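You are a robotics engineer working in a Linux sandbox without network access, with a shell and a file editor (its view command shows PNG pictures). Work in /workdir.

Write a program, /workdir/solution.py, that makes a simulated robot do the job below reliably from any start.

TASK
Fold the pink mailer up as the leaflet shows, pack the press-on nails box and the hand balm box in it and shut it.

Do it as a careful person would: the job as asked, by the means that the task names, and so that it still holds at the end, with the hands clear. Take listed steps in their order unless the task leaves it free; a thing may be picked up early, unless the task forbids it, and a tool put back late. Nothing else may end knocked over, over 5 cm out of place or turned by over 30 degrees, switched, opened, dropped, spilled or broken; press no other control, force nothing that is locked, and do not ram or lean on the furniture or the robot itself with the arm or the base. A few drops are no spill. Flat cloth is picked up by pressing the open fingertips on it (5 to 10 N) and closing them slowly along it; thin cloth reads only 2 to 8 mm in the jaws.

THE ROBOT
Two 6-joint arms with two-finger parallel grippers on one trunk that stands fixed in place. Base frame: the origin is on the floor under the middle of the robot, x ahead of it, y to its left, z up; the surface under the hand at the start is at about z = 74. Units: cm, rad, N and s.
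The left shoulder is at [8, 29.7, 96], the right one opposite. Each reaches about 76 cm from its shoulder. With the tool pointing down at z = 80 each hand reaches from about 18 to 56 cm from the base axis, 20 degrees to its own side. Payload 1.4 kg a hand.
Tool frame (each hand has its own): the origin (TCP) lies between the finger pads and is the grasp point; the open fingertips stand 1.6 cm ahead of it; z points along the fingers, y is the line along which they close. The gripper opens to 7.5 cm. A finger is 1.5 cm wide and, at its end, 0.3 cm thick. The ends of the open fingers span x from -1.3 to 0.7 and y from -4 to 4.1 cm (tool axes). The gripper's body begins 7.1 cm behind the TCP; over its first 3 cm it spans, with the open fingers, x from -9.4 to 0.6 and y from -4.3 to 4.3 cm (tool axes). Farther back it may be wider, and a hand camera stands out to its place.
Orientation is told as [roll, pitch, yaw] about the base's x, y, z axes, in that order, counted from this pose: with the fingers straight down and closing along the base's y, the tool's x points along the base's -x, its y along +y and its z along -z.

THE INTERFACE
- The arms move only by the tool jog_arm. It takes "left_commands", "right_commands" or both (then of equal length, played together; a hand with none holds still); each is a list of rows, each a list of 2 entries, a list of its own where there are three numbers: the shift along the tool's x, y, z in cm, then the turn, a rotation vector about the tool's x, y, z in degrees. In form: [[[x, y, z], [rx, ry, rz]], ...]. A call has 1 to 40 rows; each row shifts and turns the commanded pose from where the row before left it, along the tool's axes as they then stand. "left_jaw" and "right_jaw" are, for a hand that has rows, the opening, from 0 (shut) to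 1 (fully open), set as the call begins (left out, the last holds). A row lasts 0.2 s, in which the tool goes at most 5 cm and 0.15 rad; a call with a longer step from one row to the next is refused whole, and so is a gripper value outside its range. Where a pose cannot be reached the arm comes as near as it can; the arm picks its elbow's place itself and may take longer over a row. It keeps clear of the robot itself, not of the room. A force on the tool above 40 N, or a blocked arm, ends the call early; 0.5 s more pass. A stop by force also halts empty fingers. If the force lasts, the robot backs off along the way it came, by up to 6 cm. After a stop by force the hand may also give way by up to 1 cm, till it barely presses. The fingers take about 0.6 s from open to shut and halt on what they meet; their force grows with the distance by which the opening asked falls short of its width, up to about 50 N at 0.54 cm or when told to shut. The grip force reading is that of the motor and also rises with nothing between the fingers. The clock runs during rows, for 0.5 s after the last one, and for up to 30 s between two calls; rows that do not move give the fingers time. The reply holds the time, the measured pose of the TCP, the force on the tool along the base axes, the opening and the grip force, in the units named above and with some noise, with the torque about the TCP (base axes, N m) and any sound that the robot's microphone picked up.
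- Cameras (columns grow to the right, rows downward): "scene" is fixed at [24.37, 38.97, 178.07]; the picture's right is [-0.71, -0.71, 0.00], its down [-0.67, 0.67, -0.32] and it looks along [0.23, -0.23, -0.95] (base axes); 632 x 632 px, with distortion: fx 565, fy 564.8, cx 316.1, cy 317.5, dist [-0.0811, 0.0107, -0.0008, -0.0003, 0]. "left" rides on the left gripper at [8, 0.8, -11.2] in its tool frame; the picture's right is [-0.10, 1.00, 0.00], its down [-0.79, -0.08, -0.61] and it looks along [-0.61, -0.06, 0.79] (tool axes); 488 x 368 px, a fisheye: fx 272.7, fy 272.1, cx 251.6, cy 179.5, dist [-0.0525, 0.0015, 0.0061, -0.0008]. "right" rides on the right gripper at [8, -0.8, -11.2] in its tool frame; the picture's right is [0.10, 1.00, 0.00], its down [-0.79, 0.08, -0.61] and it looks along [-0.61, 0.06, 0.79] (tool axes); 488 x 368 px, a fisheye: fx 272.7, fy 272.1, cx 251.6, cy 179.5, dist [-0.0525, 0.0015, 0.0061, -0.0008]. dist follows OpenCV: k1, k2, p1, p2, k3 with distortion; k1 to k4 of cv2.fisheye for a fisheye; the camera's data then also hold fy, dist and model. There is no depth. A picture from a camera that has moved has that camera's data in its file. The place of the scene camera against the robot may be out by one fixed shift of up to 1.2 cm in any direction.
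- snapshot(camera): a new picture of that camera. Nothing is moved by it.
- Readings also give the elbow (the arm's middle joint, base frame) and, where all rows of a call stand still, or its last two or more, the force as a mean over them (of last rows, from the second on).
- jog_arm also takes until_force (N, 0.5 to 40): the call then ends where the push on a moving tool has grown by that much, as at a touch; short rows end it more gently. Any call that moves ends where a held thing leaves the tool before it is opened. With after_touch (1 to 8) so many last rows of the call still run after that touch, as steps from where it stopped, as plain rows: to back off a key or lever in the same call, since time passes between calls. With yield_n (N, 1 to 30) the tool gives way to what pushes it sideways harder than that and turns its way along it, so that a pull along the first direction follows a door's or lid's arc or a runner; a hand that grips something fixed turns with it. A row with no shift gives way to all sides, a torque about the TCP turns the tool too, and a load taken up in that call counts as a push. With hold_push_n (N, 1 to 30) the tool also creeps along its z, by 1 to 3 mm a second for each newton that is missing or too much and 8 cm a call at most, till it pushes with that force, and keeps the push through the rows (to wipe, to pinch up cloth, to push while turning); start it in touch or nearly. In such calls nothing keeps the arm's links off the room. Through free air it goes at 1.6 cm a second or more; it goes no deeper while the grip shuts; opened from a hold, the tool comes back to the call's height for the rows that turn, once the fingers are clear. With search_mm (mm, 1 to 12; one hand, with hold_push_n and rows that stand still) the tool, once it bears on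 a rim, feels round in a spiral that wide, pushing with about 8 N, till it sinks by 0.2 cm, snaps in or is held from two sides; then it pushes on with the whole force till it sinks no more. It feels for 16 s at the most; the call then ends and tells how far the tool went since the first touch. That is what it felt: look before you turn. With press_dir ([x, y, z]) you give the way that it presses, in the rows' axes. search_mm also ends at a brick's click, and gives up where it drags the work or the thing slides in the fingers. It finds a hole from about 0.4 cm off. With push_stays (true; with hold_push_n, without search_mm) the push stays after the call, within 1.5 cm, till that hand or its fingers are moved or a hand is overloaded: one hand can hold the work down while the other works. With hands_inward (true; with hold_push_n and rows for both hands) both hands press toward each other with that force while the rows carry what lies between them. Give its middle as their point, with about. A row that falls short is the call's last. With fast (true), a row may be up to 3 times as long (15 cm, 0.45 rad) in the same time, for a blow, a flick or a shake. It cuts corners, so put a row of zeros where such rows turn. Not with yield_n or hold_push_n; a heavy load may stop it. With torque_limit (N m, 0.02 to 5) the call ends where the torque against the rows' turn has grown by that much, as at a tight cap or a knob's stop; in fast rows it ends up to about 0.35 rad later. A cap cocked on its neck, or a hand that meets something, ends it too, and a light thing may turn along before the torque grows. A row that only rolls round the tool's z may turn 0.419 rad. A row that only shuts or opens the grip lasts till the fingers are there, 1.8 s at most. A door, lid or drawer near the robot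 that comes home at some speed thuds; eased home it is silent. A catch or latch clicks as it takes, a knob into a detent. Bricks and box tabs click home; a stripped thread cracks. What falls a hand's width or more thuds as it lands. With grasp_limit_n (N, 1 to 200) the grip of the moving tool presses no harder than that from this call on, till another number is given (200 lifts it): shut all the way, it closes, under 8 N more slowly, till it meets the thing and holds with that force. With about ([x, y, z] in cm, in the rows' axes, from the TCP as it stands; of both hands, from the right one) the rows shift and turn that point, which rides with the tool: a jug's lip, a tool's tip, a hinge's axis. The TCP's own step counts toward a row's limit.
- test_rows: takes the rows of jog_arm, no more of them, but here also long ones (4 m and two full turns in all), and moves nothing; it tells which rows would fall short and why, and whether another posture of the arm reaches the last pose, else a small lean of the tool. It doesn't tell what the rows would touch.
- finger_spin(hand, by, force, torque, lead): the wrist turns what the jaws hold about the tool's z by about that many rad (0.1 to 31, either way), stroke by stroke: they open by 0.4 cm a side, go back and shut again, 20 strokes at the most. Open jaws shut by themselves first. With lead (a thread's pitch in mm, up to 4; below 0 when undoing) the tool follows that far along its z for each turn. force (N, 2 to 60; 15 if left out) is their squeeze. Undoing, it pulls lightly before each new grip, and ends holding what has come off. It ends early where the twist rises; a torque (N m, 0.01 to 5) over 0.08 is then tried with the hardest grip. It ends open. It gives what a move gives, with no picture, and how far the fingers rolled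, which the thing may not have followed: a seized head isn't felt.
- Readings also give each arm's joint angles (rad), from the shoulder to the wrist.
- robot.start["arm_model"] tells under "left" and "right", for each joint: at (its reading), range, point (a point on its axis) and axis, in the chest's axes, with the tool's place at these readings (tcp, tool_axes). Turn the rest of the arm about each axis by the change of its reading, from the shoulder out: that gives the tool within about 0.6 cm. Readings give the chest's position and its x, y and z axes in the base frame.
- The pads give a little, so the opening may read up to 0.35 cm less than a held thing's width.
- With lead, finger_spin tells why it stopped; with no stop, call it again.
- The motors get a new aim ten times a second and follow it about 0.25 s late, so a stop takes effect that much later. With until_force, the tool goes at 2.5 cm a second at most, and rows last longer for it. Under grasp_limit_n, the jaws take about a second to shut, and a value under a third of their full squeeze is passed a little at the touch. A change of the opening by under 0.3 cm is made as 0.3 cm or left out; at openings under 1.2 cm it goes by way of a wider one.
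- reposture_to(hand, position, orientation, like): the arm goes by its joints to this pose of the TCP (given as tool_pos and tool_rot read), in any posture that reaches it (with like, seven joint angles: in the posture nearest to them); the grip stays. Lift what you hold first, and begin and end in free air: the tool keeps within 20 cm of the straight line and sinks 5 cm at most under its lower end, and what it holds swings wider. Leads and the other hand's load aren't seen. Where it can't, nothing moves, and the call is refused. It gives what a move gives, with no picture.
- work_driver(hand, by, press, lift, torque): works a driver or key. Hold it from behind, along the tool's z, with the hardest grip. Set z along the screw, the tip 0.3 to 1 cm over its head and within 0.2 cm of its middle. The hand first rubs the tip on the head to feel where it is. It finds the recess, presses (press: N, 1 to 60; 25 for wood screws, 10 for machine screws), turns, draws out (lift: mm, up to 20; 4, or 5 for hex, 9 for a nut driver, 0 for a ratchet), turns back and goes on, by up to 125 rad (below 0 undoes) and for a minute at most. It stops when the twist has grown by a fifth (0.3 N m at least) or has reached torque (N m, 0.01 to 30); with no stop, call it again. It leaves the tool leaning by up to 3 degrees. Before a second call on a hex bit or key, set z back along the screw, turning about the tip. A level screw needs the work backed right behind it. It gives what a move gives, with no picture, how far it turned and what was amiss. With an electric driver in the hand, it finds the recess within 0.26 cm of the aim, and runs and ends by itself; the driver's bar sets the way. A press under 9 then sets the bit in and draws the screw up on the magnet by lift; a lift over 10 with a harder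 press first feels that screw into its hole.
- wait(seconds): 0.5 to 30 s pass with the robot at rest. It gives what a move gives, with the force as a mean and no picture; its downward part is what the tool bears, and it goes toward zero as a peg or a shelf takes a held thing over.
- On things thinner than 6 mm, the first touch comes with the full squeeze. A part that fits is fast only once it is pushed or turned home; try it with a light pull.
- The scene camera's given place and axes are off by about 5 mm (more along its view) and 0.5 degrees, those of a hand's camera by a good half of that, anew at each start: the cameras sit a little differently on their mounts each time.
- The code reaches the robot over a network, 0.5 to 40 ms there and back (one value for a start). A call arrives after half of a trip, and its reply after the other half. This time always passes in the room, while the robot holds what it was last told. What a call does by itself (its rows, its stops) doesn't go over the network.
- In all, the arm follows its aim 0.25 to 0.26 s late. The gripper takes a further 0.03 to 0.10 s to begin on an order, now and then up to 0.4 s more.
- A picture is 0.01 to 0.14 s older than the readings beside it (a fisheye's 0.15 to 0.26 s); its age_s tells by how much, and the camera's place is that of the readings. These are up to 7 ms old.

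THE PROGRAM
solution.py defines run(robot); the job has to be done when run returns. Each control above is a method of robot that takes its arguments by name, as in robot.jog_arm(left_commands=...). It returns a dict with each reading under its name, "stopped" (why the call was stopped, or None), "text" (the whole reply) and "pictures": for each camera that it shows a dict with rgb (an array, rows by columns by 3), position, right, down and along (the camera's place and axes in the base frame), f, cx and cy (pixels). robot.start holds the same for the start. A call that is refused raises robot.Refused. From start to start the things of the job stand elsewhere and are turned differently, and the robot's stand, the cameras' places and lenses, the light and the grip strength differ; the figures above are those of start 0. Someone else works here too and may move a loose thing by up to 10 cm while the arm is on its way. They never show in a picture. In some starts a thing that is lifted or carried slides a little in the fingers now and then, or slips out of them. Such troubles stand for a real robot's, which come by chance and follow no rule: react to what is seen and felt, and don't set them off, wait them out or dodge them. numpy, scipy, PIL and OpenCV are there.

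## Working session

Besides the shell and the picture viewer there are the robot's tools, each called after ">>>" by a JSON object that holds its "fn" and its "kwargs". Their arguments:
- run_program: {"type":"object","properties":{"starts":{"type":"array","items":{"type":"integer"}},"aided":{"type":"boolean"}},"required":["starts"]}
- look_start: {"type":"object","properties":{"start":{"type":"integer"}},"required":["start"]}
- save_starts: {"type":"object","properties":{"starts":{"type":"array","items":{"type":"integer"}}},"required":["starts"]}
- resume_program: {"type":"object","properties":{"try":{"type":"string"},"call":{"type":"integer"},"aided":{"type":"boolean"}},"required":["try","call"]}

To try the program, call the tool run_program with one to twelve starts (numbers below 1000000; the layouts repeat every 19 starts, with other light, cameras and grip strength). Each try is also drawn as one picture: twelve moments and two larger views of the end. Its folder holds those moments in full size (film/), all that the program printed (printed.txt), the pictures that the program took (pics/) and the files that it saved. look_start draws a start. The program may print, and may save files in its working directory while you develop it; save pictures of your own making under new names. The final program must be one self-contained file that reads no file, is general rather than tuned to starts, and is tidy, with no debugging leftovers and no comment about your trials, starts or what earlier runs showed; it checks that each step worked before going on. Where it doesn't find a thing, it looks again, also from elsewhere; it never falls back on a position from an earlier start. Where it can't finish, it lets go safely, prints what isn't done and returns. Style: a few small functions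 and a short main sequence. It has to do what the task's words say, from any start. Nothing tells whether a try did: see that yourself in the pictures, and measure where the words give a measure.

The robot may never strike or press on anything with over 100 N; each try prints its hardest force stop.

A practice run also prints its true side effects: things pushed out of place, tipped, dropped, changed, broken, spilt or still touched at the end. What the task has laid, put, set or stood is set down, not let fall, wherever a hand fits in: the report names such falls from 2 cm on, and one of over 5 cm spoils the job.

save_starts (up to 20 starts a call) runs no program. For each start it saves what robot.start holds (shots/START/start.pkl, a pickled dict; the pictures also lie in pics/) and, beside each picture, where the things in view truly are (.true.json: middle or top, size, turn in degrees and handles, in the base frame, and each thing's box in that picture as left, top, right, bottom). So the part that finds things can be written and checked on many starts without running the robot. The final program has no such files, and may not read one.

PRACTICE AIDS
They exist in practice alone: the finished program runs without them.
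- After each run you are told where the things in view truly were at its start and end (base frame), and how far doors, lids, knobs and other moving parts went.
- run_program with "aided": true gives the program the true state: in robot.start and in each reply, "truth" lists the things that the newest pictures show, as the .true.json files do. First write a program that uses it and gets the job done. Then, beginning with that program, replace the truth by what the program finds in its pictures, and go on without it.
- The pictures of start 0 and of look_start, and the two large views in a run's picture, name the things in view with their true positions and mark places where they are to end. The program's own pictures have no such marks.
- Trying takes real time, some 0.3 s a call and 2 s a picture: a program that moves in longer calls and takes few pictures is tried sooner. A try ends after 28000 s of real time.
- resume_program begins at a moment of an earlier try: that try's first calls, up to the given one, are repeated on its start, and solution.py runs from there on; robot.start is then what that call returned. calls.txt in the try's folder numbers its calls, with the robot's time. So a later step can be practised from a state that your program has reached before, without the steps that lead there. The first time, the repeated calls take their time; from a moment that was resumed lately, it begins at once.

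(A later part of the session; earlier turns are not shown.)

```bash
cd /workdir; ls dev; wc -l dev/p[0-9]*.py; ls runs | tail -20
```

```text
L.py
L0.py
S.py
aid.py
aid0.py
cal2.pkl
cal2.py
cal3.py
cal4.pkl
cal4.py
cal5.py
cal6.py
calls.py
chk.py
dry.py
dv.py
e5.py
e6.py
e7.py
e8.py
e9.py
mk.sh
old
ov.py
p1_geo.py
p2_rig.py
p3_model.py
p4_see.py
p5_eyes.py
p6_job.py
p7_fold.py
p8_pack.py
p9_shut.py
r1.txt
r2.txt
r3.txt
r4.txt
robot_dev.py
roof.py
roof2.py
roof3.py
roof4.py
roof5.py
roof6.py
roof7.py
roof8.py
roof9.py
sheet.py
t.py
t2.py
t3.py
t4.py
t5.py
t6.py
t7.py
t8.py
t9.py
tb.py
vis1.pkl
vis1.py
vis2.py
vis3.py
vis4.py
w1.py
w2.py
w3.py
w4.py
  136 dev/p1_geo.py
   98 dev/p2_rig.py
   79 dev/p3_model.py
  137 dev/p4_see.py
   74 dev/p5_eyes.py
  209 dev/p6_job.py
  298 dev/p7_fold.py
  135 dev/p8_pack.py
   93 dev/p9_shut.py
 1259 total
063_start6
063_start7
063_start9
064_start1
065_start11
065_start12
065_start13
065_start15
065_start16
065_start18
065_start5
065_start8
066_start11
066_start13
066_start15
066_start16
066_start18
066_start5
066_start6
066_start8
```

```bash
cd /workdir/dev; cat p1_geo.py p2_rig.py
```

```text
"""Fold a die-cut mailer from its flat blank with two arms, pack two cartons in it and tuck its lid shut."""
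import re
from contextlib import suppress

import cv2
import numpy as np
from numpy.linalg import inv, norm
from scipy.ndimage import map_coordinates
from scipy.optimize import least_squares
from scipy.spatial.transform import Rotation

# ---------------------------------------------------------------- geometry

TABLE = 74.0
X, Y, Z = np.eye(3)
DOWN = np.diag([-1.0, 1.0, -1.0])


def unit(v):
    return np.asarray(v, float) / norm(v)


def cos(degrees):
    return np.cos(np.radians(degrees))


def sin(degrees):
    return np.sin(np.radians(degrees))


def turn(axis, degrees=1.0):
    return cv2.Rodrigues(np.radians(np.asarray(axis, float) * degrees))[0]


def turn_vector(R):
    return Rotation.from_matrix(R).as_rotvec(degrees=True)


def pose(R=np.eye(3), p=(0, 0, 0)):
    T = np.eye(4)
    T[:3, :3], T[:3, 3] = R, p
    return T


def flat_pose(x, y, yaw, z=TABLE):
    return pose(turn(Z, yaw), (x, y, z))


def apply(T, points):
    return np.asarray(points, float) @ T[:3, :3].T + T[:3, 3]


def between(A, B, t):
    return pose(A[:3, :3] @ turn(turn_vector(A[:3, :3].T @ B[:3, :3]), t), A[:3, 3] * (1 - t) + B[:3, 3] * t)


def aim(fingers, camera_side):
    """Tool axes with the fingers along one direction and the camera toward another."""
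    z = unit(fingers)
    y = unit(np.cross(z, camera_side))
    return np.array([np.cross(y, z), y, z]).T


def leaning(lean, bearing):
    """Tool axes that lean from the upright toward a bearing, with the camera on that side."""
    side = turn(Z, bearing) @ X
    return aim(-side * sin(lean) - Z * cos(lean), side * cos(lean) - Z * sin(lean))


# ---------------------------------------------------------------- arms

HANDS = ("left", "right")
SIDE = {"left": -1, "right": 1}
OTHER = {"left": "right", "right": "left"}
JOINT_LOW = np.degrees([-2.5, -1.536, 0.44, -1.536, 0.035, -2.059])
JOINT_HIGH = np.degrees([1.28, 2.059, 3.054, 1.536, 3.107, 2.059])
JOINT_LAG = np.array([0.25, 0.8, 0.6, 0.3, 0.28, 0.35])
JOINT_SAG = np.array([0, 0, 0.2, 0, 0, 0])
JOINT_STIFFNESS = np.array([80, 80, 80, 10, 10, 10])
UPPER_ARM, FOREARM, FOREARM_BEND = 26.4, np.hypot(24.5, 6.0), np.arctan2(6.0, 24.5)
WRIST_TO_TCP = np.array([4.4, 0, 16.63])
FLANGE = turn(Y, 90)
TIP = np.array([0.4, 0, 1.6])
OPEN = 7.5


def shoulder(hand):
    return np.array([6, -30 * SIDE[hand], 96.0])


def forward(hand, q):
    s = SIDE[hand]
    R1 = turn(Z, s * q[0])
    R3 = R1 @ turn(Y, q[1] + q[2] - 90)
    R4 = R3 @ turn(Y, q[3])
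    wrist = R1 @ [2 + UPPER_ARM * sin(q[1]), 0, UPPER_ARM * cos(q[1])] + R3 @ [24.5, 0, 6] + R4 @ [7.4, 0, 0]
    R = R4 @ turn(Z, s * (90 - q[4])) @ turn(X, s * q[5]) @ FLANGE
    return pose(R, shoulder(hand) + wrist + R @ WRIST_TO_TCP)


def inverse(hand, T):
    s = SIDE[hand]
    wrist = apply(T, -WRIST_TO_TCP) - shoulder(hand)
    yaw = np.arctan2(wrist[1], wrist[0])
    R = turn(Z, -np.degrees(yaw)) @ T[:3, :3] @ FLANGE.T
    pitch = np.arctan2(-R[0, 0], -R[2, 0]) + np.pi / 2
    swing, roll = np.arcsin(R[1, 0]), np.arctan2(-R[1, 2], R[1, 1])
    r, z = np.hypot(wrist[0], wrist[1]) - 2 - 7.4 * np.cos(pitch), wrist[2] + 7.4 * np.sin(pitch)
    elbow = np.arccos(np.clip((r * r + z * z - UPPER_ARM ** 2 - FOREARM ** 2) / (2 * UPPER_ARM * FOREARM), -1, 1))
    lift = np.arctan2(r, z) - np.arctan2(FOREARM * np.sin(elbow), UPPER_ARM + FOREARM * np.cos(elbow))
    elbow += FOREARM_BEND
    return np.degrees([s * yaw, lift, elbow, pitch + np.pi / 2 - lift - elbow, np.pi / 2 - s * swing, s * roll])


def pushing(hand, T, force, tip=TIP):
    """The pose to aim at so that the soft arm, held up at T, pushes there with this force (N)."""
    q = inverse(hand, T)
    levers = [(apply(forward(hand, q + dq), tip) - apply(forward(hand, q - dq), tip)) / np.radians(200) for dq in np.eye(6)]
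    return forward(hand, q + np.degrees(np.dot(levers, force) / JOINT_STIFFNESS))


def raised(T, height):
    return pose(p=height * Z) @ T


def landing(hand, T, force):
    """A path that comes down softly at T and then presses there."""
    return [raised(T, 1), raised(T, 0.45), T] + [pushing(hand, T, -f * Z) for f in np.linspace(0, force, int(force / 4) + 2)[1:]]


def reaching(hand, point, least=0):
    """The pose with the fingertips at a point, leaning toward the shoulder as far as the reach asks for."""
    out = (point - shoulder(hand)) * [1, 1, 0]
    lean = np.clip(2 * (norm(out) - 42), least, 45)
    axes = aim(unit(out) * sin(lean) - Z * cos(lean), -out)
    return pose(axes, point - axes @ TIP)


class Arms:
    """Moves both hands along true poses, making up for joint friction and joint offsets."""

    def __init__(self, robot):
        self.robot, self.reply = robot, robot.start
        self.offset = {h: np.zeros(6) for h in HANDS}
        self.drive = {h: np.zeros(6) for h in HANDS}
        self.sent = {h: self.read_pose(h) for h in HANDS}
        self.goal = dict(self.sent)
        self.heard = ""

    def read_pose(self, hand):
        R = Rotation.from_euler("xyz", self.reply[hand + "_tool_rot"]).as_matrix() @ DOWN
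        return pose(R, self.reply[hand + "_tool_pos"])

    def where(self, hand):
        return forward(hand, inverse(hand, self.read_pose(hand)) + self.offset[hand])

    def room(self, hand, *poses):
        """Degrees left to the nearest joint limit; below zero a pose is out of reach."""
        q = np.array([inverse(hand, T) for T in poses]) - self.offset[hand]
        return min((q - JOINT_LOW).min(), (JOINT_HIGH - q).min())

    def opening(self, hand):
        return self.reply[hand + "_gripper_width"]

    def squeeze(self, hand):
        return self.reply[hand + "_finger_force"]

    def set_offsets(self, offsets):
        for hand, offset in offsets.items():
            self.goal[hand] = forward(hand, inverse(hand, self.goal[hand]) + offset - self.offset[hand])
            self.offset[hand] = offset

    def take(self, reply):
        self.reply = reply
        self.heard += reply["text"]

    def wait(self, seconds):
        self.take(self.robot.wait(seconds=seconds))

    def reposture(self, hand, T):
        rpy = Rotation.from_matrix(T[:3, :3] @ DOWN).as_euler("xyz")
        with suppress(self.robot.Refused):
            self.take(self.robot.reposture_to(hand=hand, position=T[:3, 3].tolist(), orientation=rpy.tolist()))
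            self.sent[hand] = self.goal[hand] = T

    def command(self, hand, T):
        """The pose to ask for so that the hand, coming from its last goal, stops at T."""
        q = inverse(hand, T)
        self.drive[hand] = np.clip(self.drive[hand] + (q - inverse(hand, self.goal[hand])) / 0.3, -1, 1)
        self.goal[hand] = T
        return forward(hand, q - self.offset[hand] + JOINT_LAG * self.drive[hand] - JOINT_SAG)

    def row(self, hand, T):
        T = self.command(hand, T)
        step = inv(self.sent[hand]) @ T
        share = min(1, 4.9 / (norm(step[:3, 3]) + 1e-9), 8.5 / (norm(turn_vector(step[:3, :3])) + 1e-9))
        step = between(np.eye(4), step, share)
        self.sent[hand] = self.sent[hand] @ step
        return [step[:3, 3].tolist(), turn_vector(step[:3, :3]).tolist()]

    def move(self, paths, speed=18.0, jaws=None, hold=0, **options):
        """Run each hand through its list of poses (cm/s); jaws gives openings in cm. False if cut short."""
        points = {}
        for hand, path in paths.items():
            points[hand] = []
            for A, B in zip([self.goal[hand]] + path, path or [self.goal[hand]]):
                step = inv(A) @ B
                n = int(max(norm(step[:3, 3]) * 5 / speed, norm(turn_vector(step[:3, :3])) / 7.5)) + 1
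                points[hand] += [between(A, B, (k + 1) / n) for k in range(n)]
        count = max(map(len, points.values()), default=0) + hold
        options.update({h + "_jaw": width / 7.5 for h, width in (jaws or {}).items()})
        done = 0
        while done < count:
            rows = {h + "_commands": [self.row(h, p[min(k, len(p) - 1)]) for k in range(done, min(done + 40, count))]
                    for h, p in points.items()}
            self.take(self.robot.jog_arm(**rows, **options))
            stopped = self.reply["stopped"] or ""
            let_go = re.search(r"row (\d+).*held thing", stopped)
            done += int(let_go[1]) if let_go else 40
            if let_go:
                points, count = {hand: points.get(hand, [self.goal[hand]]) for hand in HANDS}, max(count, done + 1)
                self.rest(HANDS)
            elif stopped or "out of reach" in self.reply["text"]:
                self.rest(HANDS if stopped else points)
                return False
        return True

    def rest(self, hands):
        """After a call that was cut short, aim the hands at where they are."""
        stopped = self.reply["stopped"]
        for hand in hands:
            if not stopped:
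                self.reposture(hand, self.read_pose(hand))
            self.sent[hand], self.goal[hand] = self.read_pose(hand), self.where(hand)
```

```bash
cd /workdir/dev; cat p3_model.py p6_job.py
```

```text
# ---------------------------------------------------------------- the mailer's die cut
# Mailer axes: x to its right, y toward its lid, z up; the origin is under the middle of its floor.

CARD = 0.3
HALF_LENGTH, HALF_DEPTH, HEIGHT = 9.32, 5.65, 5.81
EAR_HINGE, EAR_LENGTH = 8.98, 5.17
RIM, INNER = 0.67, 5.6
WING_HINGE, LID, TUCK = 8.2, 11.0, 5.1
EAR_OUTLINE = [(0.35, 0), (0.35, 4.77), (0.75, EAR_LENGTH), (4.18, EAR_LENGTH), (5.47, 2.62), (5.62, 0)]
WING_OUTLINE = [(0.26, 0), (0.7, 1.3), (1.5, 2.4), (2.55, 3.3), (5, 4.8), (8.65, 4.8), (10.34, 0)]


def die_cut():
    """Each panel's parent, hinge frame in that parent, and outline (along the hinge, away from it)."""
    def mirrored(*half):
        return np.vstack([half, np.array(half)[::-1] * [-1, 1]])

    def strip(half, depth):
        return mirrored((half, 0), (half, depth))

    def end_flap(parent, end, hinge, outline):
        return parent, flat_pose(end * hinge, 0, -90 * end, 0), np.array(outline) * [-end, 1]

    panels = {"floor": (None, flat_pose(0, 0, 0, CARD / 2), strip(HALF_LENGTH, 2 * HALF_DEPTH) - [0, HALF_DEPTH]),
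              "front": ("floor", flat_pose(0, -HALF_DEPTH, 180, 0), strip(EAR_HINGE, 5.75)),
              "back": ("floor", flat_pose(0, HALF_DEPTH, 0, 0), strip(EAR_HINGE, HEIGHT)),
              "lid": ("back", flat_pose(0, HEIGHT, 0, 0), strip(WING_HINGE, LID)),
              "tuck": ("lid", flat_pose(0, LID, 0, 0), mirrored((7.7, 0), (7.7, 3.2), (7.1, 4.5), (5.8, TUCK)))}
    for side, s in SIDE.items():
        panels[side + " outer"] = "floor", flat_pose(s * HALF_LENGTH, 0, -90 * s, 0), strip(5.82, HEIGHT)
        panels[side + " rim"] = side + " outer", flat_pose(0, HEIGHT, 0, 0), strip(5.38, RIM)
        panels[side + " inner"] = side + " rim", flat_pose(0, RIM, 0, 0), mirrored((5.38, 0), (5.15, INNER))
        panels[side + " front ear"] = end_flap("front", -s, EAR_HINGE, EAR_OUTLINE)
        panels[side + " back ear"] = end_flap("back", s, EAR_HINGE, EAR_OUTLINE)
        panels[side + " wing"] = end_flap("lid", s, WING_HINGE, WING_OUTLINE)
    return panels


PANELS = die_cut()
FLAT = dict.fromkeys(PANELS, 0.0)
PLACE = ("x", "y", "yaw")


def mailer_frame(shape):
    return flat_pose(*(shape[k] for k in PLACE))


def changed(shape, keys, amounts):
    return {**shape, **{k: shape[k] + a for k, a in zip(keys, amounts)}}


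def folded(shape, fold, angle):
    """The shape with one fold at another angle; the tuck flap is square only under a shut lid."""
    return {**shape, fold: angle, **({"tuck": 90 if angle > 80 else 52} if fold == "lid" else {})}


def panel_frames(shape):
    """Where each panel is, for a shape: the mailer's x, y and yaw and the angle of each fold."""
    frames = {None: mailer_frame(shape)}
    for name, (parent, hinge, _) in PANELS.items():
        frames[name] = frames[parent] @ hinge @ pose(turn(X, shape[name]))
    return frames


def along_outline(outline):
    corners = np.c_[outline, np.zeros(len(outline))]
    return np.vstack([np.linspace(a, b, int(norm(b - a) / 0.6) + 1, endpoint=False)
                      for a, b in zip(corners, np.roll(corners, -1, 0))])


EDGES = {name: along_outline(panel[2]) for name, panel in PANELS.items()}


def mailer_faces(shape, eye):
    """Points round the face of each panel that is turned toward the eye."""
    frames = panel_frames(shape)
    return [apply(frames[n], e + Z * CARD / 2 * np.sign((eye - frames[n][:3, 3]) @ frames[n][:3, 2])) for n, e in EDGES.items()]


# ---------------------------------------------------------------- the job

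CAMERAS = ("scene", "left", "right")


class Trouble(Exception):
    """A step cannot be finished."""


def insist(problem, tries, step, *arguments):
    """Repeat a step until it reports that it has worked."""
    if not any(step(*arguments) for _ in range(tries)):
        raise Trouble(problem)


def fit_mailer(outlines, shape):
    """Refine the mailer's place. Returns its shape and the share of its border that fits."""
    def scene_of(numbers):
        trial = changed(shape, PLACE + ("back",), numbers)
        return [(mailer_faces(trial, o.view.frame[:3, 3]), o.view.frame) for o in outlines]

    numbers, misses = fit(outlines, scene_of, [1, 1, 4] + [3] * (shape["back"] > 0))
    return changed(shape, PLACE, numbers), (misses < 3).sum() / max(len(misses), 60)


def search_mailer(view, shape, turns):
    """Search a whole view for the mailer, turned by up to so many degrees. Returns its shape and how well it matches."""
    def outlines_at(yaw):
        faces = mailer_faces({**shape, "yaw": yaw}, eye)
        return [eye + (face - eye) * (TABLE - eye[2]) / (face[:, 2:] - eye[2]) - middle for face in faces]

    eye, middle = view.frame[:3, 3], mailer_frame(shape)[:3, 3]
    evidence = view.from_above(view.masks["pink"] * 1.0 - view.masks["wood"])
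    score, *place = best_match(evidence, outlines_at, shape["yaw"] + np.arange(-turns, turns, 4))
    return {**shape, **dict(zip(PLACE, place))}, score


class Job:
    """The arms, the cameras and what is known about the mailer."""

    def __init__(self, robot):
        self.arms = Arms(robot)
        self.eyes = Eyes(robot, self.arms)
        self.shape = dict(FLAT, x=0, y=0, yaw=-90)
        self.spot = None
        self.filled = CARD

    def tip(self, axes, point, side=0.0):
        """The hand's pose with a fingertip (side: its place along the tool's y) at a point, all in the mailer's axes."""
        return mailer_frame(self.shape) @ pose(axes, point - axes @ (TIP + side * Y))

    def place_of(self, hand, side=0.0):
        """Where a fingertip is, in the mailer's axes."""
        return apply(inv(mailer_frame(self.shape)) @ self.arms.where(hand), TIP + side * Y)

    def push(self, hand, T, force):
        return pushing(hand, T, turn(Z, self.shape["yaw"]) @ force)

    def go(self, hand, path, jaw=None, **options):
        return self.arms.move({hand: path}, jaws={} if jaw is None else {hand: jaw}, **options)

    def holds_card(self, hand):
        return 0.12 < self.arms.opening(hand) < 1.15

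    def pinch(self, hand):
        self.go(hand, [], 0, hold=3, grasp_limit_n=200)
        return self.holds_card(hand)

    def release(self, hand, opening):
        self.go(hand, [self.arms.where(hand)])
        self.go(hand, [], opening, hold=1)

    def sweep(self, hand, stations, tip=TIP, tolerance=1.0):
        """Take a fingertip through (pose, expected force) stations, aiming farther where the card holds it back."""
        lead = np.zeros(3)
        for T, force in stations:
            for _ in range(3):
                self.go(hand, [pose(p=lead) @ pushing(hand, T, force, tip)], speed=12 if apply(T, tip)[2] > TABLE + 1.3 else 3)
                miss = apply(T, tip) - apply(self.arms.where(hand), tip)
                miss -= unit(force) * min(0, miss @ unit(force))
                lead = np.clip(lead + 0.7 * miss, (-5, -5, -1.5), (5, 5, 1.5))
                if norm(miss) < tolerance:
                    break

    def travel(self, goals, jaws):
        """Bring hands to new poses by way of a height that clears the walls."""
        def high(T):
            return raised(T, max(0, TABLE + 10 - T[2, 3]))

        now = {hand: self.arms.where(hand) for hand in goals}
        closing = {hand: width for hand, width in jaws.items() if width < self.arms.opening(hand)}
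        self.arms.move({hand: [T, high(T)] for hand, T in now.items() if T[2, 3] < TABLE + 9}, 22)
        self.arms.move({hand: [high(T)] for hand, T in goals.items()}, 22, closing)
        self.arms.move({hand: [high(T), T] for hand, T in goals.items()}, jaws=jaws)

    def lookout(self, hand, farther=0):
        s = SIDE[hand]
        return self.tip(leaning(32, 90 - 125 * s), ((17 + farther) * s, -5.5, 11))

    def track(self, cameras, fold=None):
        """Fit the mailer's place, and a fold if one is named, to new pictures. Returns the share of its border that fits."""
        def agreement(shape):
            return sum(o.agreement(mailer_faces(shape, o.view.frame[:3, 3])) for o in outlines)

        outlines = [card_outline(self.eyes.look(camera)) for camera in cameras]
        fits = [fit_mailer(outlines, self.shape)]
        if fits[0][1] < 0.65 and cameras[0] == "scene":
            fits.append(fit_mailer(outlines, search_mailer(outlines[0].view, self.shape, 40)[0]))
        self.shape, share = max(fits, key=lambda found: found[1])
        for _ in range(2 if fold else 0):
            expected = self.shape[fold]
            angles = sorted(range(-51, 94 if fold == "lid" else 121, 3), key=lambda a: abs(a - expected))
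            self.shape, share = fit_mailer(outlines, max((folded(self.shape, fold, a) for a in angles), key=agreement))
            if abs(self.shape[fold] - expected) < 7:
                break
        return share

    def watch(self, hand, fold=None):
        self.travel({hand: self.lookout(hand, 6)}, {hand: OPEN})
        self.track(["scene", hand], fold)

    def inspect(self, fold=None):
        self.travel({hand: self.lookout(hand) for hand in HANDS}, dict.fromkeys(HANDS, OPEN))
        self.track(CAMERAS, fold)


# ---------------------------------------------------------------- setting out

def clear_view(job):
    for hand, s in SIDE.items():
        job.arms.reposture(hand, pose(turn(Z, -45 * s) @ DOWN, (22, -50 * s, 100)))


def find_blank(job):
    """Look for the flat blank with the scene camera and, failing that, with each hand's."""
    for camera in CAMERAS * 2:
        if camera in HANDS:
            job.go(camera, [pose(leaning(10, 180), (30, -18 * SIDE[camera], 102))], OPEN, hold=2)
        view = job.eyes.look(camera)
        shape, score = search_mailer(view, {**job.shape, "yaw": -90}, 180)
        if score > 0.45:
            job.shape = fit_mailer([card_outline(view)], shape)[0]
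            return
        clear_view(job)
    raise Trouble("the mailer was not found")


def work_spot(job):
    """The place for the blank that suits the arms best and leaves room round it, also for the hands."""
    def cost(spot):
        least_room = sample(room, cells(apply(flat_pose(*spot), points))).min()
        return norm((np.array(spot) - (37, 11, -87)) * (6, 1, 1)) + 30 * max(0, 1.6 - least_room)

    view = job.eyes.look("scene")
    blank = distance_to(view.draw(mailer_faces(job.shape, 200 * Z))) < 6
    taken = opened(view.from_above(~view.masks["wood"] & ~blank) > 0.5, 4) & (GRID[..., 0] > 25)
    room = distance_to(taken) * CELL
    hands = [(-31, 0, 0), (-31, 8, 0), (25, -2, 0), (25, 2, 0), (17.5, 9, 0), (17.5, 12, 0)]
    points = np.vstack(mailer_faces(dict(FLAT, x=0, y=0, yaw=0), 200 * Z) + [hands])
    return min(((x, y, yaw) for x in range(35, 38) for y in range(4, 30) for yaw in range(-93, -80, 3)), key=cost)


def drag_blank(job):
    """Slide the blank toward the work spot under a pressed fingertip of each hand."""
    paths, places = {}, [between(mailer_frame(job.shape), flat_pose(*job.spot), t) for t in np.linspace(0, 1, 12)]
    for hand, point in (("left", (-5, 9, CARD)), ("right", (16, 1, CARD))):
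        way = [reaching(hand, apply(place, point)) for place in places]
        pull = (way[-1] - way[0])[:3, 3]
        pressed = [pushing(hand, T, pull * min(4, k + 1) / max(norm(pull), 1) - 7 * Z) for k, T in enumerate(way)]
        paths[hand] = [raised(way[0], 4)] + landing(hand, way[0], 7) + pressed + [pressed[-1], way[-1], raised(way[-1], 7)]
    job.arms.move({hand: path[:1] for hand, path in paths.items()}, jaws=dict.fromkeys(HANDS, 0))
    job.arms.move(paths)


def settle_blank(job, tolerance):
    for _ in range(6):
        if norm((np.array([job.shape[key] for key in PLACE]) - job.spot) * (1, 0.5, 0.3)) < tolerance:
            return
        drag_blank(job)
        find_blank(job)


def calibrate(job):
    """Look at the flat blank from the kinds of pose in which the hands will work. True if it was seen well."""
    settle_blank(job, 1)
    middle = flat_pose(np.clip(job.shape["x"], 32, 38), job.shape["y"], -90)
    flips = {hand: np.array([s, 1, 1]) for hand, s in SIDE.items()}
    views = {hand: [] for hand in HANDS}
    for fingers, camera, point in (((-0.5, 0.1, -1), (1, -0.4, 0), (9, -3, 10)),
                                   ((-0.6, 0.1, -1), (0, -1, 0), (12, 5, 9)),
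                                   ((-0.1, 0.35, -1), (0, -1, 0), (11, 1, 10))):
        paths = {hand: [middle @ pose(aim(f * fingers, f * camera), f * point)] for hand, f in flips.items()}
        job.arms.move(paths, speed=24, jaws=dict.fromkeys(HANDS, OPEN), hold=1)
        for hand in HANDS:
            views[hand].append(job.eyes.raw(hand))
    if job.eyes.calibrate(views, job.shape):
        return True
    clear_view(job)
    find_blank(job)
    return False


def set_out_blank(job):
    clear_view(job)
    find_blank(job)
    job.spot = work_spot(job)
    insist("the hands' cameras could not make out the mailer", 3, calibrate, job)
```

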